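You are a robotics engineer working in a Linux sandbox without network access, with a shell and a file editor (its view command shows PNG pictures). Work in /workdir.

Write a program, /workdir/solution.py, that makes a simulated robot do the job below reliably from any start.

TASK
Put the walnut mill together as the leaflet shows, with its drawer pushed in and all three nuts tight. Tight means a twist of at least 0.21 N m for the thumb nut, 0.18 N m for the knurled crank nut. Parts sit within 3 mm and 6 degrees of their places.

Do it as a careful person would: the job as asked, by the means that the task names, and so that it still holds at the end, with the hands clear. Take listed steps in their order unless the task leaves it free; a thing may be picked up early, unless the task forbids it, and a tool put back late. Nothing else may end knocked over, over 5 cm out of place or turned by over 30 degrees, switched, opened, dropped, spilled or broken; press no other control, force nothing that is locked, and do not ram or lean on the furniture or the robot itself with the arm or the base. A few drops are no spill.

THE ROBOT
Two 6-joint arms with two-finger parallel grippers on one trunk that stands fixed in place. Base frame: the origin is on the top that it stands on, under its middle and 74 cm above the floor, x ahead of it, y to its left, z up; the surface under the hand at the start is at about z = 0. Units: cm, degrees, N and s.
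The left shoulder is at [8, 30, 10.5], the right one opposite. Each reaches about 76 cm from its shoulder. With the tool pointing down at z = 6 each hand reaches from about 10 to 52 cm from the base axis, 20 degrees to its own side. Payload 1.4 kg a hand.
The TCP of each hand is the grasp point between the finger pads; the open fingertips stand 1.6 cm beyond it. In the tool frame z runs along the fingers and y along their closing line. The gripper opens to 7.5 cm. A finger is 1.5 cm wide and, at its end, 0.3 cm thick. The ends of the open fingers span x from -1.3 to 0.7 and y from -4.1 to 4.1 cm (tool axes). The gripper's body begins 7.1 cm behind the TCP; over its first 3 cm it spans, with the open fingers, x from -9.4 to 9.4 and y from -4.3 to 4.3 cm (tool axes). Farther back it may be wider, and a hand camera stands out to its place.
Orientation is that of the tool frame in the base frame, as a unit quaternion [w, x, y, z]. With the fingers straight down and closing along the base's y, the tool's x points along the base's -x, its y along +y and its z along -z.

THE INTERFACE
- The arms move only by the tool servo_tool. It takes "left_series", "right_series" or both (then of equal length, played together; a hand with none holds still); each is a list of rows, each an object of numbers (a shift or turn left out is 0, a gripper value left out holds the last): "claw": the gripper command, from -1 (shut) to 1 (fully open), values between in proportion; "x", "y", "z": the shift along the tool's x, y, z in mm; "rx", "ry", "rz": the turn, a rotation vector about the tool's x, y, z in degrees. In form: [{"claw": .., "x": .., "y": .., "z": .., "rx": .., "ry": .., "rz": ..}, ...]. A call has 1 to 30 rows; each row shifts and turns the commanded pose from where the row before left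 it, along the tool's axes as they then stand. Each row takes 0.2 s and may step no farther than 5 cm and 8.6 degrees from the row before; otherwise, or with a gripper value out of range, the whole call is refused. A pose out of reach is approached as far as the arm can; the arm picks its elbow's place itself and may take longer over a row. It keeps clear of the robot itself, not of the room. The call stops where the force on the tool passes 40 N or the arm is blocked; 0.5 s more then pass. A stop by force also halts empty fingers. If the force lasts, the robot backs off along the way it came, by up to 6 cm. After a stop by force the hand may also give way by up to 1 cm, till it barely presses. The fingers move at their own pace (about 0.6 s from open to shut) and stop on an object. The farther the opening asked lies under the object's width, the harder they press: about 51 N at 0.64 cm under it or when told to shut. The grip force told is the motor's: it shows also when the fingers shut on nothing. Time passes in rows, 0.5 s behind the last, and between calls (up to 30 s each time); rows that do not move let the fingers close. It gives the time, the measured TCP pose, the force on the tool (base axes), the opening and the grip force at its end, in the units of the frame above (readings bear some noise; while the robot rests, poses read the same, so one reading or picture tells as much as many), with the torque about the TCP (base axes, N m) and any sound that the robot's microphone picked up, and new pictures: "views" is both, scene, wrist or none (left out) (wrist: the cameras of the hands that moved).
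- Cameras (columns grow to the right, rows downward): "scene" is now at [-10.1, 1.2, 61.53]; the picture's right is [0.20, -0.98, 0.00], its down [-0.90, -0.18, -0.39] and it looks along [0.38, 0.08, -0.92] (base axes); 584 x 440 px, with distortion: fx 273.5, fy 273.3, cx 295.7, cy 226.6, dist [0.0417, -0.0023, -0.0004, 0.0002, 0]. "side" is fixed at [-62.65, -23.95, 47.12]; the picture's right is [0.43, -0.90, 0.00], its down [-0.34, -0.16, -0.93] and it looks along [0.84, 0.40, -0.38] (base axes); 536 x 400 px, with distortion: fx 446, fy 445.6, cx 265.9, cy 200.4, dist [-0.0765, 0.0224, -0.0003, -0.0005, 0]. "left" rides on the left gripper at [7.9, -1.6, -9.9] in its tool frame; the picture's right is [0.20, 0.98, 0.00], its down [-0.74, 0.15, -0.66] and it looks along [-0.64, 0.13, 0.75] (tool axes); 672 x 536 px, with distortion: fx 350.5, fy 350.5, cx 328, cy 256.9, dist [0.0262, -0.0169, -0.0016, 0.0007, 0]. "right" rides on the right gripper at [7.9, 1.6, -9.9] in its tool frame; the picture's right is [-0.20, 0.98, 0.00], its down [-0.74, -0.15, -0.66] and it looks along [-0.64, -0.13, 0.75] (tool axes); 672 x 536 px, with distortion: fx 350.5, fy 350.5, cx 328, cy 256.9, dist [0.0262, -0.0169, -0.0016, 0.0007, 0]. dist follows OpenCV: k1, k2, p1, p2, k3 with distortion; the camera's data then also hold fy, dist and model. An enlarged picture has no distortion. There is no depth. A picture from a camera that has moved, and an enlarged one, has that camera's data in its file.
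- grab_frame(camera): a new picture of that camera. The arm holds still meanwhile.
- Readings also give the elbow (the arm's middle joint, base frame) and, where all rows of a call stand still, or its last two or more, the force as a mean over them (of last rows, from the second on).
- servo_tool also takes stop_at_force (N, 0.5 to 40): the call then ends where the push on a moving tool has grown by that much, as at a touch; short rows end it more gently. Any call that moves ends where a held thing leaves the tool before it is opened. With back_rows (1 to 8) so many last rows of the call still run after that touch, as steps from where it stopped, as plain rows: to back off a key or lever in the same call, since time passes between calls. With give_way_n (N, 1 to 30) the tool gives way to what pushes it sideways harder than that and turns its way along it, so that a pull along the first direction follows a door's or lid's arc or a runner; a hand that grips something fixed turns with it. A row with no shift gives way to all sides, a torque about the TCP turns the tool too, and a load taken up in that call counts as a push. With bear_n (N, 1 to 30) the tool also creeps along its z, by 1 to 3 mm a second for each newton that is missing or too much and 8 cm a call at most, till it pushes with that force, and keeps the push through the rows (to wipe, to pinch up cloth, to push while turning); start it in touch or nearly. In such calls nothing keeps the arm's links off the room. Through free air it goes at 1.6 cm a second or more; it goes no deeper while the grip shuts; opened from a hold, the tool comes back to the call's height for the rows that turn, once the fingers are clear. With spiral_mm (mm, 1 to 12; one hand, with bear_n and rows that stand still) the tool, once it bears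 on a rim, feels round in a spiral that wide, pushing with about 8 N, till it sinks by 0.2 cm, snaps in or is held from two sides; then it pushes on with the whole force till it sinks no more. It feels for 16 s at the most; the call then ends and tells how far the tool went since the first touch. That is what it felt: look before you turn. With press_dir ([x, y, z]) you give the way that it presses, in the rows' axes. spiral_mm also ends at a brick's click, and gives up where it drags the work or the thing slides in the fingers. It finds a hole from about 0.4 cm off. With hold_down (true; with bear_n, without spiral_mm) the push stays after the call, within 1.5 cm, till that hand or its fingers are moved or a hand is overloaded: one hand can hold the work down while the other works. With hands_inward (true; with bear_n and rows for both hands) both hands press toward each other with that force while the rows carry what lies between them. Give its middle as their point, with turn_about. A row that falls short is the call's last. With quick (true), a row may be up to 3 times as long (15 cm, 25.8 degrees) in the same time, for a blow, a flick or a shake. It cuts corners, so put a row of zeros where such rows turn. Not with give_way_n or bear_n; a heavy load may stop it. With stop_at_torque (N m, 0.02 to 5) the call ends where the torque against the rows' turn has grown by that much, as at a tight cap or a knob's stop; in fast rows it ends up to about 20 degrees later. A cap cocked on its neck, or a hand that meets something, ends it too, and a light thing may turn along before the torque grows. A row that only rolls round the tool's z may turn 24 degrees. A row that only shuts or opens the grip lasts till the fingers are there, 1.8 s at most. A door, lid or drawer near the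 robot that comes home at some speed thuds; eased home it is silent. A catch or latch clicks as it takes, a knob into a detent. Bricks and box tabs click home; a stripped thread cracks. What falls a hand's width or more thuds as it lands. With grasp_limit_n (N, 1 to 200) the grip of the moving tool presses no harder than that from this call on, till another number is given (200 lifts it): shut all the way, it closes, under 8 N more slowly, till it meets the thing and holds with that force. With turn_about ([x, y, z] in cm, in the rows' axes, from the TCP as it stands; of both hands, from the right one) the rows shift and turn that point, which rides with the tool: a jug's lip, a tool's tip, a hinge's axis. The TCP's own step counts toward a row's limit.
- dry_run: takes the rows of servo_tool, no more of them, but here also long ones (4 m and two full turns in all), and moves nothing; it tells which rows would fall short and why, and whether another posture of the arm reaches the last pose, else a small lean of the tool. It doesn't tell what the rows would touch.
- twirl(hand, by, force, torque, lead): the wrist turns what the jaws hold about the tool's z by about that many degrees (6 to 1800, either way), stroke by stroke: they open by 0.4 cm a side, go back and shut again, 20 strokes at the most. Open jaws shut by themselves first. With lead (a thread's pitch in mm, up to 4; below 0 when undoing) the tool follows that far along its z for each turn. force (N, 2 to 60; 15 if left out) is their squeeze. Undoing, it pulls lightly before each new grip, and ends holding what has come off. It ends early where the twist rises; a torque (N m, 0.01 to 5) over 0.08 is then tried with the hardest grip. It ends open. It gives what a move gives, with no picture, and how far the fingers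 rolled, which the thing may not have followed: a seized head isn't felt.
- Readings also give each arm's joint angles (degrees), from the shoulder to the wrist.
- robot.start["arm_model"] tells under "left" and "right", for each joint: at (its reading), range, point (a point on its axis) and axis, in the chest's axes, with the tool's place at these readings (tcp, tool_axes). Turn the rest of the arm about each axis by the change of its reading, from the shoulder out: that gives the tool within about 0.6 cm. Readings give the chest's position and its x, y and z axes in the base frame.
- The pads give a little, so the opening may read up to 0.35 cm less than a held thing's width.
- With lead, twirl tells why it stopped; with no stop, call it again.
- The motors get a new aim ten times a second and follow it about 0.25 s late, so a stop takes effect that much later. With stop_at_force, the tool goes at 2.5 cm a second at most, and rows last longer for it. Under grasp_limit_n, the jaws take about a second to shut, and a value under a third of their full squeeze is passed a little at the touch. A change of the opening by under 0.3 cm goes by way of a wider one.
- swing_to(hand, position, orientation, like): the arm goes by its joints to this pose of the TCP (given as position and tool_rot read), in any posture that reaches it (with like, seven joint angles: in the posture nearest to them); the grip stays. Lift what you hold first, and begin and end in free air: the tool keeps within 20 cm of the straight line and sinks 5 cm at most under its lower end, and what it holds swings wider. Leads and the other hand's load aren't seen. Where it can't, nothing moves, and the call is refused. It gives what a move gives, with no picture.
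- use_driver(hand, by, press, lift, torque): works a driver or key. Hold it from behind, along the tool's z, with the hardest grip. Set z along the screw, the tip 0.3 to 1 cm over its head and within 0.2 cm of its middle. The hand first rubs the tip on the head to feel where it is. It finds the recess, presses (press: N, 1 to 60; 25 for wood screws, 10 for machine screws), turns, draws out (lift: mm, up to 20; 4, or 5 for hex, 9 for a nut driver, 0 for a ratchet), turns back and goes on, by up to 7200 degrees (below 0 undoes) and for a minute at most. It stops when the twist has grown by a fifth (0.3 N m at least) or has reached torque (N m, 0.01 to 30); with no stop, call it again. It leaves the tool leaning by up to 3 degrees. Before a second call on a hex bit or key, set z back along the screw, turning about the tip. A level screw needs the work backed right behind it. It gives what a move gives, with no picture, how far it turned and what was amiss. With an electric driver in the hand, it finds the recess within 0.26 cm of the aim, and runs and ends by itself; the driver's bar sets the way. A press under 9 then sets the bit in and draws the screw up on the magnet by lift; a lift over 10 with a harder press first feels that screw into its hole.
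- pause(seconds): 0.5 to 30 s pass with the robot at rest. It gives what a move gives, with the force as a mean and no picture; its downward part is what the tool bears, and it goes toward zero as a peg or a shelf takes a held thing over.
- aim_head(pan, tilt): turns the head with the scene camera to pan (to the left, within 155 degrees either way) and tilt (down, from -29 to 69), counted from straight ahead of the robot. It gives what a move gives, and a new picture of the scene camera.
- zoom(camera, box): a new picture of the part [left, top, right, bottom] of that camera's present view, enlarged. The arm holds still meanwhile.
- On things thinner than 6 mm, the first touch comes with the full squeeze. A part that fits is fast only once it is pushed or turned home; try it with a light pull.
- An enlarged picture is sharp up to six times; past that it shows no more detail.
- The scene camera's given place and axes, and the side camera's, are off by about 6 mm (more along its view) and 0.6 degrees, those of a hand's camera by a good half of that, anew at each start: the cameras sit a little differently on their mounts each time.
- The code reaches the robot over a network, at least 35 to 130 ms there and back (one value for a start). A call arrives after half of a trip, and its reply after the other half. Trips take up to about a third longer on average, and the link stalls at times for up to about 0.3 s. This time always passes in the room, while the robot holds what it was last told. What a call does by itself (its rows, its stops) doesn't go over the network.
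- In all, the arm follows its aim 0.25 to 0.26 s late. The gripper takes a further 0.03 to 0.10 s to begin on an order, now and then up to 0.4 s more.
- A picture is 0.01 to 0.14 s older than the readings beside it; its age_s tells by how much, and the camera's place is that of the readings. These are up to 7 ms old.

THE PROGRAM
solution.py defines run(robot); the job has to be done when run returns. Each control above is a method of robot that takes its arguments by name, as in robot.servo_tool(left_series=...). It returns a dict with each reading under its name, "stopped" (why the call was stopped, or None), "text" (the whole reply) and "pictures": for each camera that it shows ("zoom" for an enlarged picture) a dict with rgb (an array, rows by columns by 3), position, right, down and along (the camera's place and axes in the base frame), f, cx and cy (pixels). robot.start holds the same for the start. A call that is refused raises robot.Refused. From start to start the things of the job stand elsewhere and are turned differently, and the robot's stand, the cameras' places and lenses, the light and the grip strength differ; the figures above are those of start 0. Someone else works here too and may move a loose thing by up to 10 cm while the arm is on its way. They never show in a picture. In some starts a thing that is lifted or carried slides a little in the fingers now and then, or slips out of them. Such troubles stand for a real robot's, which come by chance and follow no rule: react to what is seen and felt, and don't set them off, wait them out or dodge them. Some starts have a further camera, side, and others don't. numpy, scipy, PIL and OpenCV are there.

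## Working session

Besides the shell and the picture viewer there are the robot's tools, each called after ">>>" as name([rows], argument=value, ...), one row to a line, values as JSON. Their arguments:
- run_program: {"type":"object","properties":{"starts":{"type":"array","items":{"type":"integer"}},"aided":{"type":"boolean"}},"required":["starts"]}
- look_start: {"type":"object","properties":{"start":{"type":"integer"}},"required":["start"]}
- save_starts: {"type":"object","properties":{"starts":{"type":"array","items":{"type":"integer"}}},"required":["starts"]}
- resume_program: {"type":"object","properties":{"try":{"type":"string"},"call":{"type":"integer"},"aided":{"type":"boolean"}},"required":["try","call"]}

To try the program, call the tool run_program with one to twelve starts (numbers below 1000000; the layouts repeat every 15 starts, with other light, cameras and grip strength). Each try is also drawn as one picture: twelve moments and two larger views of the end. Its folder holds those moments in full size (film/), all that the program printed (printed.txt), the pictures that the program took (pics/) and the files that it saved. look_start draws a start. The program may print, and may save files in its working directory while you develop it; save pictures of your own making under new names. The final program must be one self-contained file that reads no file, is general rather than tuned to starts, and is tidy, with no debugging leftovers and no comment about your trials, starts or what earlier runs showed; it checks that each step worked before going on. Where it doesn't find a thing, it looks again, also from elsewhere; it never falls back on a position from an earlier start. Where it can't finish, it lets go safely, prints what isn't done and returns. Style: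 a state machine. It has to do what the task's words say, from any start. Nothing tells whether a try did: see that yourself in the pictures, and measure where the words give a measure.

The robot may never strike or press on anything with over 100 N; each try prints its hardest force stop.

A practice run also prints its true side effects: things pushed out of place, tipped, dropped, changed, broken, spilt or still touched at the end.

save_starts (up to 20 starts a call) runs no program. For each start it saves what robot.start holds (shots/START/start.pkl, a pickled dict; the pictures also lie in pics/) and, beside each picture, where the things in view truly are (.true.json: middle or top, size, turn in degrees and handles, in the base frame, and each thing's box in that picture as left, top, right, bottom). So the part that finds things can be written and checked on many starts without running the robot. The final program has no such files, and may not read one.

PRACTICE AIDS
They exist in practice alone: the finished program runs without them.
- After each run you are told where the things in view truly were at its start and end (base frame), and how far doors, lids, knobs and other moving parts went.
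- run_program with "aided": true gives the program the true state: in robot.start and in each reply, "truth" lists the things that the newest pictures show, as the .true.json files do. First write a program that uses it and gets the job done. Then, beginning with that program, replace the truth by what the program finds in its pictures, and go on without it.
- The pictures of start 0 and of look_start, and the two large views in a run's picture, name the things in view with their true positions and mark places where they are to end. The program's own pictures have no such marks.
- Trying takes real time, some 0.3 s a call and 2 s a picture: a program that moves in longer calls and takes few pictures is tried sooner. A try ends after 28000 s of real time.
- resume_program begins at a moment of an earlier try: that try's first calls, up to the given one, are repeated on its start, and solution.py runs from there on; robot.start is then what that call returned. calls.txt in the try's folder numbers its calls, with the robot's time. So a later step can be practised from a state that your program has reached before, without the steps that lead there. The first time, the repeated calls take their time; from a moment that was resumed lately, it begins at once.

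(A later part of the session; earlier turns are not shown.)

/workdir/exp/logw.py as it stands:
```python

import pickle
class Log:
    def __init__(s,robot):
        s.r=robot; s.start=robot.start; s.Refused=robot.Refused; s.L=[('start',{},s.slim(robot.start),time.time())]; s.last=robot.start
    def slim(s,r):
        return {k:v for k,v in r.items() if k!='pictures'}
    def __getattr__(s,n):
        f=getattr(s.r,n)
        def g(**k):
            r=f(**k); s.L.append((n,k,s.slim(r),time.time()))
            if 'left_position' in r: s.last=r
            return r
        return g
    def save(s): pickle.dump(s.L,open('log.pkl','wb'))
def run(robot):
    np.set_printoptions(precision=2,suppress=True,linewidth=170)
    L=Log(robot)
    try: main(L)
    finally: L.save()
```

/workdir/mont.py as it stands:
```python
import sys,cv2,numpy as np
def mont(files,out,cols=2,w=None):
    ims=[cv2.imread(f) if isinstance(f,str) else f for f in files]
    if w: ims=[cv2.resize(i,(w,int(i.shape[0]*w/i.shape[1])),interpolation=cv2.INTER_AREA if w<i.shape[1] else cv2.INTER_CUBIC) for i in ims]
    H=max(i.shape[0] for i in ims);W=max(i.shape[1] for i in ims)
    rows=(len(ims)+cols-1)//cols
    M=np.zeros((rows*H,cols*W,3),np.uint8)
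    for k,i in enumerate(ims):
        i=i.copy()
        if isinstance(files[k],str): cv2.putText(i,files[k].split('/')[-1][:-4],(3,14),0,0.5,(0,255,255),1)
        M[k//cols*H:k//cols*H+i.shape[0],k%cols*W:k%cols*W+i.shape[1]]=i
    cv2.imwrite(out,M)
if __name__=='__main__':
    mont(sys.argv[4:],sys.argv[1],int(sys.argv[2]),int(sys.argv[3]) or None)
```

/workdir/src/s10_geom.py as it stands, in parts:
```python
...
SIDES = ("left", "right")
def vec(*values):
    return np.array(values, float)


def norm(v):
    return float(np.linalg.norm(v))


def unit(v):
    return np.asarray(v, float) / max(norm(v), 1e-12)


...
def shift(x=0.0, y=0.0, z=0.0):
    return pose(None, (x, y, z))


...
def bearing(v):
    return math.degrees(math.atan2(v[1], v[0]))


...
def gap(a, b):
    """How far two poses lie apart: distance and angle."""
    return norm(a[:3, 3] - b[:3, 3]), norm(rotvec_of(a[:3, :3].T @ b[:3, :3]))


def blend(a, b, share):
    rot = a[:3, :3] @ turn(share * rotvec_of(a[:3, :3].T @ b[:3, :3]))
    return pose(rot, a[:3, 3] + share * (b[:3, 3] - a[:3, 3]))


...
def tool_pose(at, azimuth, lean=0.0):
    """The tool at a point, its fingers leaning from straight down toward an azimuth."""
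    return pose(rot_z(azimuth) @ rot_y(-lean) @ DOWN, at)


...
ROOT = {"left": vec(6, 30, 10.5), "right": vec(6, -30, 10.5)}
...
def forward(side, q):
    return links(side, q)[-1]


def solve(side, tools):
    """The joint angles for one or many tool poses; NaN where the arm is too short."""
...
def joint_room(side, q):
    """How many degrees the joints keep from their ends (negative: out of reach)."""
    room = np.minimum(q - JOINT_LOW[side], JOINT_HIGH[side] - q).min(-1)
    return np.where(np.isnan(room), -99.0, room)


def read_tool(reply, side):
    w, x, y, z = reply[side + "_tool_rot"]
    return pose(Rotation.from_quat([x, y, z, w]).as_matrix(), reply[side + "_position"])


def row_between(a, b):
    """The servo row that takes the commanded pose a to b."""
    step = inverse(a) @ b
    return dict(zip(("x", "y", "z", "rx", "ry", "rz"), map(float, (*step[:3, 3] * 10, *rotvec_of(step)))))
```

>>> run_program(starts=[11])

```text
start 11: the program ran to its end; ended at 72 s after 72 calls; force stops 0; side effects: none; picture: runs/005_start11/film.png
truly, at the start (base frame, cm): walnut mill base middle [18.8, -11.2, 9.4], turned -86.0 degrees; nut drawer middle [17.6, 11.4, 2.3], turned 85.0 degrees; burr ring middle [43.6, 6.5, 1.0], turned 74.0 degrees; burr spindle middle [19.9, -28.7, 1.2], turned 51.0 degrees; mill hopper middle [34.1, 20.0, 2.7], turned -101.0 degrees; bridge bar middle [44.3, -38.4, 0.5], turned 96.0 degrees; brass bushing middle [32.4, 37.6, 1.1], turned -22.0 degrees; mill crank middle [30.2, -33.0, 2.2], turned -80.0 degrees; thumb nut middle [40.5, -3.3, 0.7], turned -21.0 degrees; thumb nut middle [42.6, -14.0, 0.7], turned -55.0 degrees; knurled crank nut middle [36.6, -15.9, 0.7], turned 4.0 degrees; spindle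 block middle [40.5, -23.0, 1.5], turned -90.0 degrees; cinnamon tin middle [57.0, 40.0, 6.4], turned -79.0 degrees; bag of walnuts middle [57.0, -53.0, 9.5], turned -102.0 degrees; leaflet middle [61.8, -5.3, 13.3], turned -87.0 degrees
truly, at the end (base frame, cm): walnut mill base middle [18.8, -11.2, 9.4], turned -86.0 degrees; nut drawer middle [17.6, 11.4, 2.3], turned 85.0 degrees; burr ring middle [43.6, 6.5, 1.0], turned 74.0 degrees; burr spindle middle [19.9, -28.7, 1.2], turned 51.0 degrees; mill hopper middle [34.1, 20.0, 2.7], turned -101.0 degrees; bridge bar middle [44.3, -38.4, 0.5], turned 96.0 degrees; brass bushing middle [32.4, 37.6, 1.1], turned -22.0 degrees; mill crank middle [30.2, -33.0, 2.2], turned -80.0 degrees; thumb nut middle [40.5, -3.3, 0.7], turned -21.0 degrees; thumb nut middle [42.6, -14.0, 0.7], turned -55.0 degrees; knurled crank nut middle [36.6, -15.9, 0.7], turned 4.0 degrees; spindle block middle [40.5, -23.0, 1.5], turned -90.0 degrees; cinnamon tin middle [57.0, 40.0, 6.4], turned -79.0 degrees; bag of walnuts middle [57.0, -53.0, 9.5], turned -102.0 degrees; leaflet middle [61.8, -5.3, 13.3], turned -87.0 degrees
74.9, 81.7, 89.7, 0.5] [0.7, 0.0, 0.8] None
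z1 41.6 [39.19, 29.6, 11.49] [0.5, 25.8, 0.0, 75.7, 81.1, 89.7, 0.5] [1.4, 0.4, 1.2] None
rz-1 42.4 [39.21, 29.58, 11.32] [0.4, 25.7, 0.0, 76.1, 80.7, 89.7, 1.2] [3.1, 0.1, 1.1] None
rz-1 43.2 [39.2, 29.53, 11.35] [0.4, 25.7, 0.0, 76.1, 80.7, 89.7, 2.2] [8.4, 0.3, 2.4] None
rz-1 44.0 [39.08, 29.62, 11.34] [0.1, 25.7, 0.0, 76.2, 80.9, 89.7, 3.0] [-6.1, 0.4, -2.8] None
rz-1 44.9 [39.21, 29.6, 11.29] [0.1, 25.6, 0.0, 76.3, 80.5, 89.7, 3.6] [-3.1, 0.5, -1.6] None
rz-1 45.7 [39.21, 29.65, 11.29] [-0.1, 25.6, 0.0, 76.3, 80.6, 89.7, 4.3] [1.1, 0.6, -0.6] None
rz-1 46.5 [39.19, 29.67, 11.3] [-0.3, 25.6, 0.0, 76.3, 80.6, 89.7, 5.3] [-0.7, 0.1, -0.8] None
rz1 47.3 [39.19, 29.64, 11.3] [-0.2, 25.6, 0.0, 76.3, 80.6, 89.7, 4.9] [-2.1, -0.3, -0.2] None
rz1 48.1 [39.19, 29.63, 11.3] [-0.1, 25.6, 0.0, 76.3, 80.6, 89.7, 4.2] [-0.7, 0.0, -0.7] None
rz1 48.9 [39.19, 29.64, 11.31] [0.0, 25.6, 0.0, 76.3, 80.6, 89.7, 3.4] [-1.3, -0.2, -1.5] None
rz1 49.7 [39.32, 29.78, 11.43] [-0.1, 25.6, 0.0, 75.9, 80.5, 89.8, 2.6] [5.1, 0.1, 2.4] None
rz1 50.5 [39.29, 29.71, 11.4] [0.2, 25.6, 0.0, 76.0, 80.6, 89.7, 1.4] [-1.9, 1.2, -1.0] None
rz1 51.3 [39.28, 29.79, 11.39] [0.1, 25.7, 0.0, 76.0, 80.7, 89.6, 0.6] [-6.0, 0.0, -2.2] None
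X 52.9 [29.51, 29.76, 11.85] [0.3, 3.8, 0.0, 102.6, 76.1, 89.7, 0.5] [5.6, 1.2, 2.2] None
-X 54.5 [39.22, 29.52, 11.35] [0.6, 25.3, 0.0, 76.6, 80.2, 89.7, 0.6] [-7.8, 1.2, -2.9] None
X 56.1 [29.43, 29.75, 11.82] [0.3, 3.7, 0.0, 102.9, 76.0, 89.7, 0.5] [7.2, -0.4, 3.3] None
-X 57.8 [39.22, 29.57, 11.42] [0.5, 25.3, 0.0, 76.4, 80.3, 89.7, 0.6] [-6.3, -0.3, -3.1] None
X 59.4 [29.35, 29.62, 11.64] [0.6, 3.6, 0.0, 103.4, 75.6, 89.7, 0.5] [5.3, 0.9, 0.9] None
-X 61.0 [39.18, 29.6, 11.32] [0.4, 25.2, 0.0, 76.8, 80.1, 89.7, 0.5] [-10.4, 0.2, -4.4] None
[39.26, 29.53, 11.33]
[39.27, 29.52, 11.33]
{'stopped': None, 'text': 'left hand would fall short: row 4, 5, 6, 7, 8, 9, 10, 11, 12, 13, 14, 15 (row 4: joint 4 at its end (1 is at the shoulder); short by 0.9 cm and 0.0 degrees; no clear posture reaches the last pose from here; it does with the tool turned by [0.0, -30.0, 0.0] degrees about the base axes)', 'left hand would fall short': 'row 4, 5, 6, 7, 8, 9, 10, 11, 12, 13, 14, 15 (row 4: joint 4 at its end (1 is at the shoulder); short by 0.9 cm and 0.0 degrees; no clear posture reaches the last pose from here; it does with the tool turned by [0.0, -30.0, 0.0] degrees about the base axes)', 'pictures': {}}
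52.47705912590027 73
```

```bash
cd /workdir && cat runs/005*/printed.txt
```

```text
[[-1.   -0.   -0.04 39.21]
 [-0.    1.   -0.   29.65]
 [ 0.04 -0.   -1.   11.39]
 [ 0.    0.    0.    1.  ]] [[-1.   -0.   -0.04 39.23]
 [-0.    1.   -0.01 29.66]
 [ 0.04 -0.01 -1.   11.43]
 [ 0.    0.    0.    1.  ]] [-0.4 25.6 76.1 80.7  0.3 -0.4] [-0.4 25.6 76.1 80.7  0.3 -0.4]
zero 0.8 [39.23, 29.64, 11.43] [0.4, 25.6, 0.0, 76.1, 80.7, 89.7, 0.4] [-0.2, 1.3, -0.1] None
zero 1.6 [39.23, 29.64, 11.43] [0.4, 25.6, 0.0, 76.1, 80.7, 89.7, 0.4] [0.2, 0.1, -0.1] None
zero 2.4 [39.23, 29.64, 11.43] [0.4, 25.6, 0.0, 76.1, 80.7, 89.7, 0.4] [0.0, 0.4, -0.4] None
clock: 2.4
left_position: [39.23, 29.64, 11.43]
left_tool_rot: [-0.02, -0.001, 1.0, -0.003]
left_ft_force: [0.0, 0.4, -0.4]
left_mean force: [0.09, -0.44, 0.05]
left_torque: [0.01, -0.02, 0.02]
left_gripper_width: 7.49
left_finger_force: 0.1
left_joint angles: [0.4, 25.6, 0.0, 76.1, 80.7, 89.7, 0.4]
left_elbow: [19.41, 29.89, 34.3]
right_position: [39.82, -29.7, 11.9]
right_tool_rot: [-0.017, 0.002, 1.0, 0.002]
right_ft_force: [-0.3, 0.1, -0.2]
right_mean force: [-0.23, -0.06, 0.18]
right_torque: [-0.03, 0.02, 0.02]
right_gripper_width: 7.49
right_finger_force: 0.1
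right_joint angles: [0.3, 26.6, 0.0, 73.4, 81.9, 89.8, 0.5]
right_elbow: [19.79, -29.89, 34.1]
left joints allow a turn about the tool's z of: [120.0, -120.0]
chest position: [0.01, 0.0, 10.49]
chest axes: [[1.0, 0.0, 0.0], [0.0, 1.0, 0.0], [0.0, 0.0, 1.0]]
head pan, tilt: [-1.1, 57.7]
x-1 3.2 [39.38, 29.63, 11.48] [0.4, 25.7, 0.0, 75.6, 80.8, 89.7, 0.4] [-4.4, 0.0, -1.4] None
x-1 4.0 [39.57, 29.63, 11.57] [0.4, 26.1, 0.0, 74.9, 81.0, 89.7, 0.4] [-3.5, 0.9, -1.5] None
x-1 4.8 [39.71, 29.66, 11.52] [0.4, 26.5, 0.0, 74.5, 81.1, 89.7, 0.4] [-1.9, -0.6, -0.6] None
x-1 5.6 [40.02, 29.61, 11.39] [0.4, 27.2, 0.0, 73.6, 81.2, 89.7, 0.5] [-5.5, -0.5, -3.1] None
x-1 6.4 [40.15, 29.66, 11.45] [0.4, 27.6, 0.0, 73.0, 81.5, 89.7, 0.4] [-6.7, -0.1, -2.2] None
x-1 7.2 [40.33, 29.65, 11.42] [0.4, 27.9, 0.0, 72.5, 81.5, 89.7, 0.4] [-2.4, 0.2, -1.0] None
x-1 8.1 [40.68, 29.67, 11.37] [0.3, 28.7, 0.0, 71.4, 81.7, 89.7, 0.4] [-9.9, 0.2, -4.3] None
x-1 8.8 [40.87, 29.63, 11.44] [0.4, 29.3, 0.0, 70.4, 82.2, 89.7, 0.4] [-3.8, 0.7, -2.1] None
x1 9.7 [40.78, 29.64, 11.35] [0.4, 29.2, 0.0, 70.8, 82.1, 89.7, 0.4] [3.2, 0.2, 0.5] None
x1 10.5 [40.48, 29.59, 11.22] [0.5, 28.9, 0.0, 71.6, 82.0, 89.7, 0.4] [4.9, 0.1, 2.0] None
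x1 11.3 [40.23, 29.69, 11.23] [0.3, 28.4, 0.0, 72.3, 82.0, 89.7, 0.4] [2.9, 0.3, 1.0] None
x1 12.1 [40.11, 29.64, 11.28] [0.4, 28.2, 0.0, 72.6, 81.9, 89.7, 0.4] [2.3, 0.7, 0.7] None
x1 12.9 [39.96, 29.66, 11.22] [0.4, 27.8, 0.0, 73.4, 81.6, 89.7, 0.4] [3.9, -0.1, 0.5] None
x1 13.7 [39.65, 29.67, 11.33] [0.3, 27.0, 0.0, 74.2, 81.5, 89.7, 0.4] [4.5, -0.2, 0.7] None
x1 14.5 [39.48, 29.65, 11.26] [0.4, 26.8, 0.0, 74.8, 81.3, 89.7, 0.4] [2.8, 0.3, 1.1] None
x1 15.5 [39.2, 29.67, 11.28] [0.3, 26.0, 0.0, 75.9, 80.9, 89.7, 0.4] [2.8, 1.1, 1.1] None
y-1 16.3 [39.1, 29.6, 11.25] [0.5, 25.8, 0.0, 76.2, 80.8, 89.7, 0.4] [1.8, 0.2, 1.3] None
y-1 17.1 [39.14, 29.39, 11.15] [0.7, 25.8, 0.0, 76.5, 80.5, 89.7, 0.7] [9.0, -0.8, 3.6] None
y-1 17.9 [39.07, 29.33, 11.14] [0.9, 25.8, 0.0, 76.6, 80.6, 89.7, 0.9] [0.9, -0.1, -0.3] None
y-1 18.7 [39.07, 29.12, 11.19] [1.2, 25.8, 0.0, 76.5, 80.7, 89.7, 1.2] [-0.8, 1.3, -1.0] None
y-1 19.5 [39.09, 28.85, 11.15] [1.6, 25.8, 0.0, 76.5, 80.6, 89.7, 1.6] [-0.7, 0.7, -0.5] None
y-1 20.3 [39.11, 28.66, 11.19] [1.9, 25.8, 0.0, 76.4, 80.6, 89.7, 1.9] [-0.3, -0.5, -0.5] None
y-1 21.3 [39.11, 28.46, 11.18] [2.2, 25.8, 0.0, 76.4, 80.6, 89.6, 2.2] [-0.3, -0.4, -0.1] None
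y-1 22.1 [39.08, 28.21, 11.18] [2.6, 25.8, 0.0, 76.4, 80.6, 89.6, 2.6] [0.8, 0.7, -0.8] None
y1 22.9 [39.08, 28.31, 11.19] [2.4, 25.7, 0.0, 76.4, 80.6, 89.6, 2.5] [0.6, -0.1, -0.1] None
y1 23.7 [39.09, 28.36, 11.19] [2.3, 25.8, 0.0, 76.4, 80.6, 89.6, 2.5] [1.7, -0.1, -0.6] None
y1 24.5 [39.1, 28.54, 11.19] [2.1, 25.8, 0.0, 76.4, 80.6, 89.7, 2.2] [-1.3, -0.4, -1.0] None
y1 25.4 [39.13, 28.75, 11.21] [1.7, 25.8, 0.0, 76.4, 80.6, 89.7, 1.9] [-1.3, -0.1, -0.9] None
y1 26.2 [39.12, 28.93, 11.2] [1.5, 25.8, 0.0, 76.4, 80.6, 89.7, 1.6] [0.2, -0.2, -0.9] None
y1 27.0 [39.13, 29.0, 11.2] [1.3, 25.8, 0.0, 76.4, 80.6, 89.7, 1.5] [-0.6, -0.3, -0.5] None
y1 27.8 [39.16, 29.28, 11.21] [0.9, 25.8, 0.0, 76.4, 80.6, 89.7, 1.1] [0.9, -0.8, -0.6] None
y1 28.6 [39.15, 29.51, 11.22] [0.6, 25.8, 0.0, 76.4, 80.6, 89.7, 0.8] [-0.4, 0.1, -0.4] None
z-1 29.4 [39.23, 29.52, 11.39] [0.6, 25.8, 0.0, 75.9, 80.9, 89.7, 0.8] [-1.4, -0.9, -1.2] None
z-1 30.2 [39.29, 29.5, 11.6] [0.6, 25.8, 0.0, 75.3, 81.2, 89.7, 0.8] [-1.1, -0.3, -0.8] None
z-1 31.0 [39.35, 29.51, 11.9] [0.6, 25.8, 0.0, 74.6, 81.8, 89.7, 0.8] [-2.6, -0.3, -2.2] None
z-1 31.8 [39.27, 29.59, 12.1] [0.5, 25.8, 0.0, 74.2, 82.4, 89.7, 0.6] [-8.3, 0.6, -4.1] None
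z-1 32.6 [39.4, 29.63, 12.36] [0.4, 25.9, 0.0, 73.5, 82.7, 89.7, 0.6] [-1.9, -1.0, -0.8] None
z-1 33.4 [39.31, 29.64, 12.57] [0.4, 25.8, 0.0, 73.0, 83.3, 89.7, 0.6] [-2.1, -0.8, -2.1] None
z-1 34.3 [39.3, 29.58, 12.71] [0.5, 25.9, 0.0, 72.6, 83.8, 89.7, 0.6] [-10.1, -0.9, -5.1] None
z-1 35.1 [39.33, 29.6, 12.86] [0.5, 25.9, 0.0, 72.3, 83.9, 89.7, 0.6] [-1.8, -0.7, -1.2] None
z1 36.0 [39.38, 29.59, 12.83] [0.5, 25.9, 0.0, 72.3, 83.8, 89.7, 0.6] [-0.2, -1.1, 1.3] None
z1 36.8 [39.25, 29.67, 12.71] [0.4, 25.8, 0.0, 72.8, 83.7, 89.7, 0.5] [7.9, -1.4, 3.5] None
z1 37.6 [39.13, 29.67, 12.31] [0.4, 25.8, 0.0, 73.8, 83.1, 89.7, 0.5] [0.3, -0.4, 0.9] None
z1 38.4 [39.15, 29.59, 12.19] [0.5, 25.8, 0.0, 74.1, 82.8, 89.7, 0.5] [2.1, 0.4, 0.9] None
z1 39.2 [39.17, 29.63, 12.12] [0.4, 25.8, 0.0, 74.2, 82.6, 89.7, 0.5] [1.3, -0.4, 1.4] None
z1 40.0 [39.2, 29.66, 11.98] [0.4, 25.8, 0.0, 74.5, 82.3, 89.7, 0.5] [1.2, -0.6, 1.3] None
z1 40.8 [39.25, 29.6, 11.76] [0.4, 25.8, 0.0, 74.9, 81.7, 89.7, 0.5] [0.7, 0.0, 0.8] None
z1 41.6 [39.19, 29.6, 11.49] [0.5, 25.8, 0.0, 75.7, 81.1, 89.7, 0.5] [1.4, 0.4, 1.2] None
rz-1 42.4 [39.21, 29.58, 11.32] [0.4, 25.7, 0.0, 76.1, 80.7, 89.7, 1.2] [3.1, 0.1, 1.1] None
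rz-1 43.2 [39.2, 29.53, 11.35] [0.4, 25.7, 0.0, 76.1, 80.7, 89.7, 2.2] [8.4, 0.3, 2.4] None
rz-1 44.0 [39.08, 29.62, 11.34] [0.1, 25.7, 0.0, 76.2, 80.9, 89.7, 3.0] [-6.1, 0.4, -2.8] None
rz-1 44.9 [39.21, 29.6, 11.29] [0.1, 25.6, 0.0, 76.3, 80.5, 89.7, 3.6] [-3.1, 0.5, -1.6] None
rz-1 45.7 [39.21, 29.65, 11.29] [-0.1, 25.6, 0.0, 76.3, 80.6, 89.7, 4.3] [1.1, 0.6, -0.6] None
rz-1 46.5 [39.19, 29.67, 11.3] [-0.3, 25.6, 0.0, 76.3, 80.6, 89.7, 5.3] [-0.7, 0.1, -0.8] None
rz1 47.3 [39.19, 29.64, 11.3] [-0.2, 25.6, 0.0, 76.3, 80.6, 89.7, 4.9] [-2.1, -0.3, -0.2] None
rz1 48.1 [39.19, 29.63, 11.3] [-0.1, 25.6, 0.0, 76.3, 80.6, 89.7, 4.2] [-0.7, 0.0, -0.7] None
rz1 48.9 [39.19, 29.64, 11.31] [0.0, 25.6, 0.0, 76.3, 80.6, 89.7, 3.4] [-1.3, -0.2, -1.5] None
rz1 49.7 [39.32, 29.78, 11.43] [-0.1, 25.6, 0.0, 75.9, 80.5, 89.8, 2.6] [5.1, 0.1, 2.4] None
rz1 50.5 [39.29, 29.71, 11.4] [0.2, 25.6, 0.0, 76.0, 80.6, 89.7, 1.4] [-1.9, 1.2, -1.0] None
rz1 51.3 [39.28, 29.79, 11.39] [0.1, 25.7, 0.0, 76.0, 80.7, 89.6, 0.6] [-6.0, 0.0, -2.2] None
X 52.9 [29.51, 29.76, 11.85] [0.3, 3.8, 0.0, 102.6, 76.1, 89.7, 0.5] [5.6, 1.2, 2.2] None
-X 54.5 [39.22, 29.52, 11.35] [0.6, 25.3, 0.0, 76.6, 80.2, 89.7, 0.6] [-7.8, 1.2, -2.9] None
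X 56.1 [29.43, 29.75, 11.82] [0.3, 3.7, 0.0, 102.9, 76.0, 89.7, 0.5] [7.2, -0.4, 3.3] None
-X 57.8 [39.22, 29.57, 11.42] [0.5, 25.3, 0.0, 76.4, 80.3, 89.7, 0.6] [-6.3, -0.3, -3.1] None
X 59.4 [29.35, 29.62, 11.64] [0.6, 3.6, 0.0, 103.4, 75.6, 89.7, 0.5] [5.3, 0.9, 0.9] None
-X 61.0 [39.18, 29.6, 11.32] [0.4, 25.2, 0.0, 76.8, 80.1, 89.7, 0.5] [-10.4, 0.2, -4.4] None
[39.26, 29.53, 11.33]
[39.27, 29.52, 11.33]
{'stopped': None, 'text': 'left hand would fall short: row 4, 5, 6, 7, 8, 9, 10, 11, 12, 13, 14, 15 (row 4: joint 4 at its end (1 is at the shoulder); short by 0.9 cm and 0.0 degrees; no clear posture reaches the last pose from here; it does with the tool turned by [0.0, -30.0, 0.0] degrees about the base axes)', 'left hand would fall short': 'row 4, 5, 6, 7, 8, 9, 10, 11, 12, 13, 14, 15 (row 4: joint 4 at its end (1 is at the shoulder); short by 0.9 cm and 0.0 degrees; no clear posture reaches the last pose from here; it does with the tool turned by [0.0, -30.0, 0.0] degrees about the base axes)', 'pictures': {}}
52.47705912590027 73
```

```bash
cd /workdir && cat > exp/mv.py <<'E'
class Mv:
    def __init__(s,R):
        s.R=R; s.cmd={}
        for side in SIDES:
            T=read_tool(R.start,side)
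            s.swing(side,T)
    def swing(s,side,T):
        x,y,z,w=Rotation.from_matrix(T[:3,:3]).as_quat()
        r=s.R.swing_to(hand=side,position=[float(v) for v in T[:3,3]],orientation=[float(v) for v in (w,x,y,z)])
        s.cmd[side]=T.copy(); return r
    def path(s,side,P,claw=None,**k):
        rows=[];a=s.cmd[side]
        for b in P:
            d,an=gap(a,b); n=max(1,math.ceil(max(d/4.5,an/8)))
            c=a
            for i in range(n):
                e=blend(a,b,(i+1)/n); rows.append(row_between(c,e)); c=e
            a=b
        if claw is not None: rows[0]['claw']=claw
        for i in range(0,len(rows),30):
            r=s.R.servo_tool(**{side+'_series':rows[i:i+30]},**k)
            if r['stopped']: print('STOP',r['stopped']); s.cmd[side]=read_tool(r,side); return r
        s.cmd[side]=a
        return r
    def jgo(s,side,T,**k):
        a=solve(side,s.cmd[side]);b=solve(side,T)
        assert joint_room(side,b)>0,b
        d,an=gap(s.cmd[side],T); n=max(1,math.ceil(max(d/3.5,an/6.5)))
        return s.path(side,[forward(side,a+(b-a)*(i+1)/n) for i in range(n)],**k)
    def line(s,side,T,step=4,**k):
        a=s.cmd[side]; n=max(1,math.ceil(gap(a,T)[0]/step))
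        return s.path(side,[blend(a,T,(i+1)/n) for i in range(n)],**k)
def proj(p,X):
    d=np.asarray(X,float)-p['position']
    c=np.array([d@p['right'],d@p['down'],d@p['along']])
    return p['f']*c[0]/c[2]+p['cx'],p['f']*c[1]/c[2]+p['cy'],c[2]
E
cat > exp/e2.py <<'E'
def main(R):
    M=Mv(R)
    T={}
    for t in R.start['truth']: T.setdefault(t['name'],t)
    out=[]
    def shot(side,X,size,tag,zoom=True):
        r=R.grab_frame(camera=side); p=r['pictures'][side]
        out.append((tag,side,M.cmd[side],R.slim(R.last),p))
        if zoom:
            u,v,z=proj(p,X); w=max(56,size*p['f']/z)
            b=[int(max(0,u-w)),int(max(0,v-w*.8)),int(min(671,u+w)),int(min(535,v+w*.8))]
            r=R.zoom(camera=side,box=b); out.append((tag,side,M.cmd[side],R.slim(R.last),r['pictures']['zoom']))
    def view(side,X,dist,daz,lean):
        az=bearing(X-ROOT[side])+daz
        t=tool_pose((0,0,0),az,lean)
        d=unit(vec(-7.9+3.5,0,9.9+2))
        t[:3,3]=X-t[:3,:3]@(vec(7.9,0,-9.9)+d*dist)
        return t
    hi={'left':tool_pose((36,30,27),0,35),'right':tool_pose((36,-30,27),0,35)}
    for side,names in (('left',['brass bushing','mill hopper','burr ring','nut drawer']),('right',['bridge bar','mill crank','thumb nut','knurled crank nut'])):
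        for n in names:
            X=np.array(T[n]['centre']); sz=max(T[n]['size'])
            t=view(side,X,17 if sz<8 else 21,0,5)
            if joint_room(side,solve(side,t))<0: print('skip',n); continue
            up=shift(z=14-t[2,3])@t
            M.jgo(side,up); M.line(side,t); shot(side,X,sz*.6+1,n); M.line(side,up)
        M.jgo(side,hi[side])
    B=np.array(T['walnut mill base']['centre'])+vec(1.5,0,2)
    for side in ('right','left'):
        for dist,daz,lean in [(26,0,20),(26,40,25),(26,-40,25),(26,70,35),(26,-70,35),(30,0,30),(25,0,10),(26,20,15),(26,-20,15),(26,0,20)]:
            t=view(side,B,dist,daz,lean)
            if joint_room(side,solve(side,t))<0: print('skip',side,dist,daz,lean); continue
            if norm(t[:2,3])<14: print('pole',side,daz); continue
            M.jgo(side,t); shot(side,B,14,'base',False)
        M.jgo(side,hi[side])
    for side in SIDES:
        for c in (0,-1):
            r=R.servo_tool(**{side+'_series':[{'claw':c}]}); print(c,r[side+'_gripper_width'],r[side+'_finger_force'])
            shot(side,read_tool(r,side)[:3,3],4,'claw')
    pickle.dump(out,open('shots.pkl','wb'))
    print(time.time()-R.L[0][3])
E
cat src/s10_geom.py exp/logw.py exp/mv.py exp/e2.py > solution.py
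```

```text
(no output)
```

>>> run_program(starts=[11,26,41], aided=true)

```text
start 11: the program crashed; ended at 9 s after 12 calls; force stops 0; side effects: none; picture: runs/006_start11/film.png
truly, at the start (base frame, cm): walnut mill base middle [18.8, -11.2, 9.4], turned -86.0 degrees; nut drawer middle [17.6, 11.4, 2.3], turned 85.0 degrees; burr ring middle [43.6, 6.5, 1.0], turned 74.0 degrees; burr spindle middle [19.9, -28.7, 1.2], turned 51.0 degrees; mill hopper middle [34.1, 20.0, 2.7], turned -101.0 degrees; bridge bar middle [44.3, -38.4, 0.5], turned 96.0 degrees; brass bushing middle [32.4, 37.6, 1.1], turned -22.0 degrees; mill crank middle [30.2, -33.0, 2.2], turned -80.0 degrees; thumb nut middle [40.5, -3.3, 0.7], turned -21.0 degrees; thumb nut middle [42.6, -14.0, 0.7], turned -55.0 degrees; knurled crank nut middle [36.6, -15.9, 0.7], turned 4.0 degrees; spindle block middle [40.5, -23.0, 1.5], turned -90.0 degrees; cinnamon tin middle [57.0, 40.0, 6.4], turned -79.0 degrees; bag of walnuts middle [57.0, -53.0, 9.5], turned -102.0 degrees; leaflet middle [61.8, -5.3, 13.3], turned -87.0 degrees
truly, at the end (base frame, cm): walnut mill base middle [18.8, -11.2, 9.4], turned -86.0 degrees; nut drawer middle [17.6, 11.4, 2.3], turned 85.0 degrees; burr ring middle [43.6, 6.5, 1.0], turned 74.0 degrees; burr spindle middle [19.9, -28.7, 1.2], turned 51.0 degrees; mill hopper middle [34.1, 20.0, 2.7], turned -101.0 degrees; bridge bar middle [44.3, -38.4, 0.5], turned 96.0 degrees; brass bushing middle [32.4, 37.6, 1.1], turned -22.0 degrees; mill crank middle [30.2, -33.0, 2.2], turned -80.0 degrees; thumb nut middle [40.5, -3.3, 0.7], turned -21.0 degrees; thumb nut middle [42.6, -14.0, 0.7], turned -55.0 degrees; knurled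 crank nut middle [36.6, -15.9, 0.7], turned 4.0 degrees; spindle block middle [40.5, -23.0, 1.5], turned -90.0 degrees; bag of walnuts middle [57.0, -53.0, 9.5], turned -102.0 degrees; cinnamon tin middle [57.0, 40.0, 6.4], turned -79.0 degrees; leaflet middle [61.8, -5.3, 13.3], turned -87.0 degrees
Traceback (most recent call last):
  File "solution.py", line 216, in run
    try: main(L)
         ~~~~^^^
  File "solution.py", line 279, in main
    M.jgo(side,up); M.line(side,t); shot(side,X,sz*.6+1,n); M.line(side,up)
    ~~~~~^^^^^^^^^
  File "solution.py", line 244, in jgo
    assert joint_room(side,b)>0,b
           ^^^^^^^^^^^^^^^^^^^^
AssertionError: [-32.01    nan    nan    nan   0.    -0.  ]

start 26: the program crashed; ended at 8 s after 12 calls; force stops 0; side effects: none; picture: runs/006_start26/film.png
truly, at the start (base frame, cm): walnut mill base middle [18.8, -11.2, 9.4], turned -86.0 degrees; nut drawer middle [17.6, 11.4, 2.3], turned 85.0 degrees; burr ring middle [43.6, 6.5, 1.0], turned 74.0 degrees; burr spindle middle [19.9, -28.7, 1.2], turned 51.0 degrees; mill hopper middle [34.1, 20.0, 2.7], turned -101.0 degrees; bridge bar middle [44.3, -38.4, 0.5], turned 96.0 degrees; brass bushing middle [32.4, 37.6, 1.1], turned -22.0 degrees; mill crank middle [30.2, -33.0, 2.2], turned -80.0 degrees; thumb nut middle [40.5, -3.3, 0.7], turned -21.0 degrees; thumb nut middle [42.6, -14.0, 0.7], turned -55.0 degrees; knurled crank nut middle [36.6, -15.9, 0.7], turned 4.0 degrees; spindle block middle [40.5, -23.0, 1.5], turned -90.0 degrees; cinnamon tin middle [57.0, 40.0, 6.4], turned -79.0 degrees; bag of walnuts middle [57.0, -53.0, 9.5], turned -102.0 degrees; leaflet middle [61.8, -5.3, 13.3], turned -87.0 degrees
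truly, at the end (base frame, cm): walnut mill base middle [18.8, -11.2, 9.4], turned -86.0 degrees; nut drawer middle [17.6, 11.4, 2.3], turned 85.0 degrees; burr ring middle [43.6, 6.5, 1.0], turned 74.0 degrees; burr spindle middle [19.9, -28.7, 1.2], turned 51.0 degrees; mill hopper middle [34.1, 20.0, 2.7], turned -101.0 degrees; bridge bar middle [44.3, -38.4, 0.5], turned 96.0 degrees; brass bushing middle [32.4, 37.6, 1.1], turned -22.0 degrees; mill crank middle [30.2, -33.0, 2.2], turned -80.0 degrees; thumb nut middle [40.5, -3.3, 0.7], turned -21.0 degrees; thumb nut middle [42.6, -14.0, 0.7], turned -55.0 degrees; knurled crank nut middle [36.6, -15.9, 0.7], turned 4.0 degrees; spindle block middle [40.5, -23.0, 1.5], turned -90.0 degrees; bag of walnuts middle [57.0, -53.0, 9.5], turned -102.0 degrees; cinnamon tin middle [57.0, 40.0, 6.4], turned -79.0 degrees; leaflet middle [61.8, -5.3, 13.3], turned -87.0 degrees
Traceback (most recent call last):
  File "solution.py", line 216, in run
    try: main(L)
         ~~~~^^^
  File "solution.py", line 279, in main
    M.jgo(side,up); M.line(side,t); shot(side,X,sz*.6+1,n); M.line(side,up)
    ~~~~~^^^^^^^^^
  File "solution.py", line 244, in jgo
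    assert joint_room(side,b)>0,b
           ^^^^^^^^^^^^^^^^^^^^
AssertionError: [-32.01    nan    nan    nan   0.    -0.  ]

start 41: the program crashed; ended at 9 s after 12 calls; force stops 0; side effects: none; picture: runs/006_start41/film.png
truly, at the start (base frame, cm): walnut mill base middle [18.8, -11.2, 9.4], turned -86.0 degrees; nut drawer middle [17.6, 11.4, 2.3], turned 85.0 degrees; burr ring middle [43.6, 6.5, 1.0], turned 74.0 degrees; burr spindle middle [19.9, -28.7, 1.2], turned 51.0 degrees; mill hopper middle [34.1, 20.0, 2.7], turned -101.0 degrees; bridge bar middle [44.3, -38.4, 0.5], turned 96.0 degrees; brass bushing middle [32.4, 37.6, 1.1], turned -22.0 degrees; mill crank middle [30.2, -33.0, 2.2], turned -80.0 degrees; thumb nut middle [40.5, -3.3, 0.7], turned -21.0 degrees; thumb nut middle [42.6, -14.0, 0.7], turned -55.0 degrees; knurled crank nut middle [36.6, -15.9, 0.7], turned 4.0 degrees; spindle block middle [40.5, -23.0, 1.5], turned -90.0 degrees; cinnamon tin middle [57.0, 40.0, 6.4], turned -79.0 degrees; bag of walnuts middle [57.0, -53.0, 9.5], turned -102.0 degrees; leaflet middle [61.8, -5.3, 13.3], turned -87.0 degrees
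truly, at the end (base frame, cm): walnut mill base middle [18.8, -11.2, 9.4], turned -86.0 degrees; nut drawer middle [17.6, 11.4, 2.3], turned 85.0 degrees; burr ring middle [43.6, 6.5, 1.0], turned 74.0 degrees; burr spindle middle [19.9, -28.7, 1.2], turned 51.0 degrees; mill hopper middle [34.1, 20.0, 2.7], turned -101.0 degrees; bridge bar middle [44.3, -38.4, 0.5], turned 96.0 degrees; brass bushing middle [32.4, 37.6, 1.1], turned -22.0 degrees; mill crank middle [30.2, -33.0, 2.2], turned -80.0 degrees; thumb nut middle [40.5, -3.3, 0.7], turned -21.0 degrees; thumb nut middle [42.6, -14.0, 0.7], turned -55.0 degrees; knurled crank nut middle [36.6, -15.9, 0.7], turned 4.0 degrees; spindle block middle [40.5, -23.0, 1.5], turned -90.0 degrees; bag of walnuts middle [57.0, -53.0, 9.5], turned -102.0 degrees; cinnamon tin middle [57.0, 40.0, 6.4], turned -79.0 degrees; leaflet middle [61.8, -5.3, 13.3], turned -87.0 degrees
Traceback (most recent call last):
  File "solution.py", line 216, in run
    try: main(L)
         ~~~~^^^
  File "solution.py", line 279, in main
    M.jgo(side,up); M.line(side,t); shot(side,X,sz*.6+1,n); M.line(side,up)
    ~~~~~^^^^^^^^^
  File "solution.py", line 244, in jgo
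    assert joint_room(side,b)>0,b
           ^^^^^^^^^^^^^^^^^^^^
AssertionError: [-32.01    nan    nan    nan   0.    -0.  ]
```

```bash
cd /workdir; ls runs; python3 -c "
import pickle,glob,collections
for f in sorted(glob.glob('runs/*/log.pkl')):
    L=pickle.load(open(f,'rb')); print(f,L[0][3]%10000,L[-1][3]%10000,len(L))
    D=collections.defaultdict(list)
    for a,b in zip(L,L[1:]): D[b[0]].append(b[3]-a[3])
    print({k:(len(v),round(sum(v)/len(v),2)) for k,v in D.items()})
"; df -h /workdir | tail -1
```

```text
002_start11
003_start11
004_start11
005_start11
006_start11
006_start26
006_start41
runs/005_start11/log.pkl 4492.681411981583 4545.158471107483 73
{'servo_tool': (69, 0.67), 'pause': (2, 3.03), 'dry_run': (1, 0.53)}
runs/006_start11/log.pkl 4605.037670373917 4614.868687391281 13
{'swing_to': (2, 0.51), 'servo_tool': (6, 0.9), 'grab_frame': (2, 0.89), 'zoom': (2, 0.83)}
runs/006_start26/log.pkl 4605.631236314774 4615.251591682434 13
{'swing_to': (2, 0.65), 'servo_tool': (6, 0.81), 'grab_frame': (2, 0.92), 'zoom': (2, 0.8)}
runs/006_start41/log.pkl 4603.901973962784 4614.132380247116 13
{'swing_to': (2, 0.61), 'servo_tool': (6, 0.92), 'grab_frame': (2, 0.91), 'zoom': (2, 0.84)}
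/dev/vda        252G  1.5G   80G   2% /
```

```bash
cd /workdir && sed -i 's/up=shift(z=14-t\[2,3\])@t/up=shift(z=15-t[2,3])@t@rot_y(-18)/' exp/e2.py && cat src/s10_geom.py exp/logw.py exp/mv.py exp/e2.py > solution.py
```

```text
(no output)
```

>>> run_program(starts=[11,26], aided=true)

```text
start 11: the program ran to its end; ended at 55 s after 60 calls; force stops 0; side effects: none; picture: runs/007_start11/film.png
truly, at the start (base frame, cm): walnut mill base middle [18.8, -11.2, 9.4], turned -86.0 degrees; nut drawer middle [17.6, 11.4, 2.3], turned 85.0 degrees; burr ring middle [43.6, 6.5, 1.0], turned 74.0 degrees; burr spindle middle [19.9, -28.7, 1.2], turned 51.0 degrees; mill hopper middle [34.1, 20.0, 2.7], turned -101.0 degrees; bridge bar middle [44.3, -38.4, 0.5], turned 96.0 degrees; brass bushing middle [32.4, 37.6, 1.1], turned -22.0 degrees; mill crank middle [30.2, -33.0, 2.2], turned -80.0 degrees; thumb nut middle [40.5, -3.3, 0.7], turned -21.0 degrees; thumb nut middle [42.6, -14.0, 0.7], turned -55.0 degrees; knurled crank nut middle [36.6, -15.9, 0.7], turned 4.0 degrees; spindle block middle [40.5, -23.0, 1.5], turned -90.0 degrees; cinnamon tin middle [57.0, 40.0, 6.4], turned -79.0 degrees; bag of walnuts middle [57.0, -53.0, 9.5], turned -102.0 degrees; leaflet middle [61.8, -5.3, 13.3], turned -87.0 degrees
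truly, at the end (base frame, cm): walnut mill base middle [18.8, -11.2, 9.4], turned -86.0 degrees; nut drawer middle [17.6, 11.4, 2.3], turned 85.0 degrees; burr ring middle [43.6, 6.5, 1.0], turned 74.0 degrees; burr spindle middle [19.9, -28.7, 1.2], turned 51.0 degrees; mill hopper middle [34.1, 20.0, 2.7], turned -101.0 degrees; bridge bar middle [44.3, -38.4, 0.5], turned 96.0 degrees; brass bushing middle [32.4, 37.6, 1.1], turned -22.0 degrees; mill crank middle [30.2, -33.0, 2.2], turned -80.0 degrees; thumb nut middle [40.5, -3.3, 0.7], turned -21.0 degrees; thumb nut middle [42.6, -14.0, 0.7], turned -55.0 degrees; knurled crank nut middle [36.6, -15.9, 0.7], turned 4.0 degrees; spindle block middle [40.5, -23.0, 1.5], turned -90.0 degrees; cinnamon tin middle [57.0, 40.0, 6.4], turned -79.0 degrees; bag of walnuts middle [57.0, -53.0, 9.5], turned -102.0 degrees; leaflet middle [61.8, -5.3, 13.3], turned -87.0 degrees
skip right 26 0 20
skip right 26 40 25
skip right 26 -40 25
skip right 26 70 35
skip right 26 -70 35
skip right 30 0 30
skip right 25 0 10
skip right 26 20 15
skip right 26 -20 15
skip right 26 0 20
skip left 26 0 20
skip left 26 40 25
skip left 26 -40 25
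skip left 26 70 35
skip left 26 -70 35
skip left 25 0 10
skip left 26 20 15
skip left 26 -20 15
skip left 26 0 20
0 3.78 0.1
-1 0.0 42.7
0 3.78 0.1
-1 0.0 43.5
63.85029125213623

start 26: the program ran to its end; ended at 53 s after 60 calls; force stops 0; side effects: none; picture: runs/007_start26/film.png
truly, at the start (base frame, cm): walnut mill base middle [18.8, -11.2, 9.4], turned -86.0 degrees; nut drawer middle [17.6, 11.4, 2.3], turned 85.0 degrees; burr ring middle [43.6, 6.5, 1.0], turned 74.0 degrees; burr spindle middle [19.9, -28.7, 1.2], turned 51.0 degrees; mill hopper middle [34.1, 20.0, 2.7], turned -101.0 degrees; bridge bar middle [44.3, -38.4, 0.5], turned 96.0 degrees; brass bushing middle [32.4, 37.6, 1.1], turned -22.0 degrees; mill crank middle [30.2, -33.0, 2.2], turned -80.0 degrees; thumb nut middle [40.5, -3.3, 0.7], turned -21.0 degrees; thumb nut middle [42.6, -14.0, 0.7], turned -55.0 degrees; knurled crank nut middle [36.6, -15.9, 0.7], turned 4.0 degrees; spindle block middle [40.5, -23.0, 1.5], turned -90.0 degrees; cinnamon tin middle [57.0, 40.0, 6.4], turned -79.0 degrees; bag of walnuts middle [57.0, -53.0, 9.5], turned -102.0 degrees; leaflet middle [61.8, -5.3, 13.3], turned -87.0 degrees
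truly, at the end (base frame, cm): walnut mill base middle [18.8, -11.2, 9.4], turned -86.0 degrees; nut drawer middle [17.6, 11.4, 2.3], turned 85.0 degrees; burr ring middle [43.6, 6.5, 1.0], turned 74.0 degrees; burr spindle middle [19.9, -28.7, 1.2], turned 51.0 degrees; mill hopper middle [34.1, 20.0, 2.7], turned -101.0 degrees; bridge bar middle [44.3, -38.4, 0.5], turned 96.0 degrees; brass bushing middle [32.4, 37.6, 1.1], turned -22.0 degrees; mill crank middle [30.2, -33.0, 2.2], turned -80.0 degrees; thumb nut middle [40.5, -3.3, 0.7], turned -21.0 degrees; thumb nut middle [42.6, -14.0, 0.7], turned -55.0 degrees; knurled crank nut middle [36.6, -15.9, 0.7], turned 4.0 degrees; spindle block middle [40.5, -23.0, 1.5], turned -90.0 degrees; cinnamon tin middle [57.0, 40.0, 6.4], turned -79.0 degrees; bag of walnuts middle [57.0, -53.0, 9.5], turned -102.0 degrees; leaflet middle [61.8, -5.3, 13.3], turned -87.0 degrees
skip right 26 0 20
skip right 26 40 25
skip right 26 -40 25
skip right 26 70 35
skip right 26 -70 35
skip right 30 0 30
skip right 25 0 10
skip right 26 20 15
skip right 26 -20 15
skip right 26 0 20
skip left 26 0 20
skip left 26 40 25
skip left 26 -40 25
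skip left 26 70 35
skip left 26 -70 35
skip left 25 0 10
skip left 26 20 15
skip left 26 -20 15
skip left 26 0 20
0 3.81 0.0
-1 0.0 42.9
0 3.81 0.0
-1 0.0 42.8
61.31117105484009
```

```bash
cd /workdir && python3 -c "
import pickle,cv2,numpy as np
from mont import mont
S=pickle.load(open('runs/007_start26/shots.pkl','rb'))
print([(i,s[0]) for i,s in enumerate(S)])
g=lambda s:(255*(s[4]['rgb'][:,:,::-1]/255)**0.7).astype(np.uint8)
mont([g(s) for s in S if 'dist' not in s[4]],'/tmp/a.png',4,480)
mont([g(s) for s in S if s[0]=='base'],'/tmp/b.png',5,380)
"
```

```text
[(0, 'brass bushing'), (1, 'brass bushing'), (2, 'mill hopper'), (3, 'mill hopper'), (4, 'burr ring'), (5, 'burr ring'), (6, 'nut drawer'), (7, 'nut drawer'), (8, 'bridge bar'), (9, 'bridge bar'), (10, 'mill crank'), (11, 'mill crank'), (12, 'thumb nut'), (13, 'thumb nut'), (14, 'knurled crank nut'), (15, 'knurled crank nut'), (16, 'base'), (17, 'claw'), (18, 'claw'), (19, 'claw'), (20, 'claw'), (21, 'claw'), (22, 'claw'), (23, 'claw'), (24, 'claw')]
```

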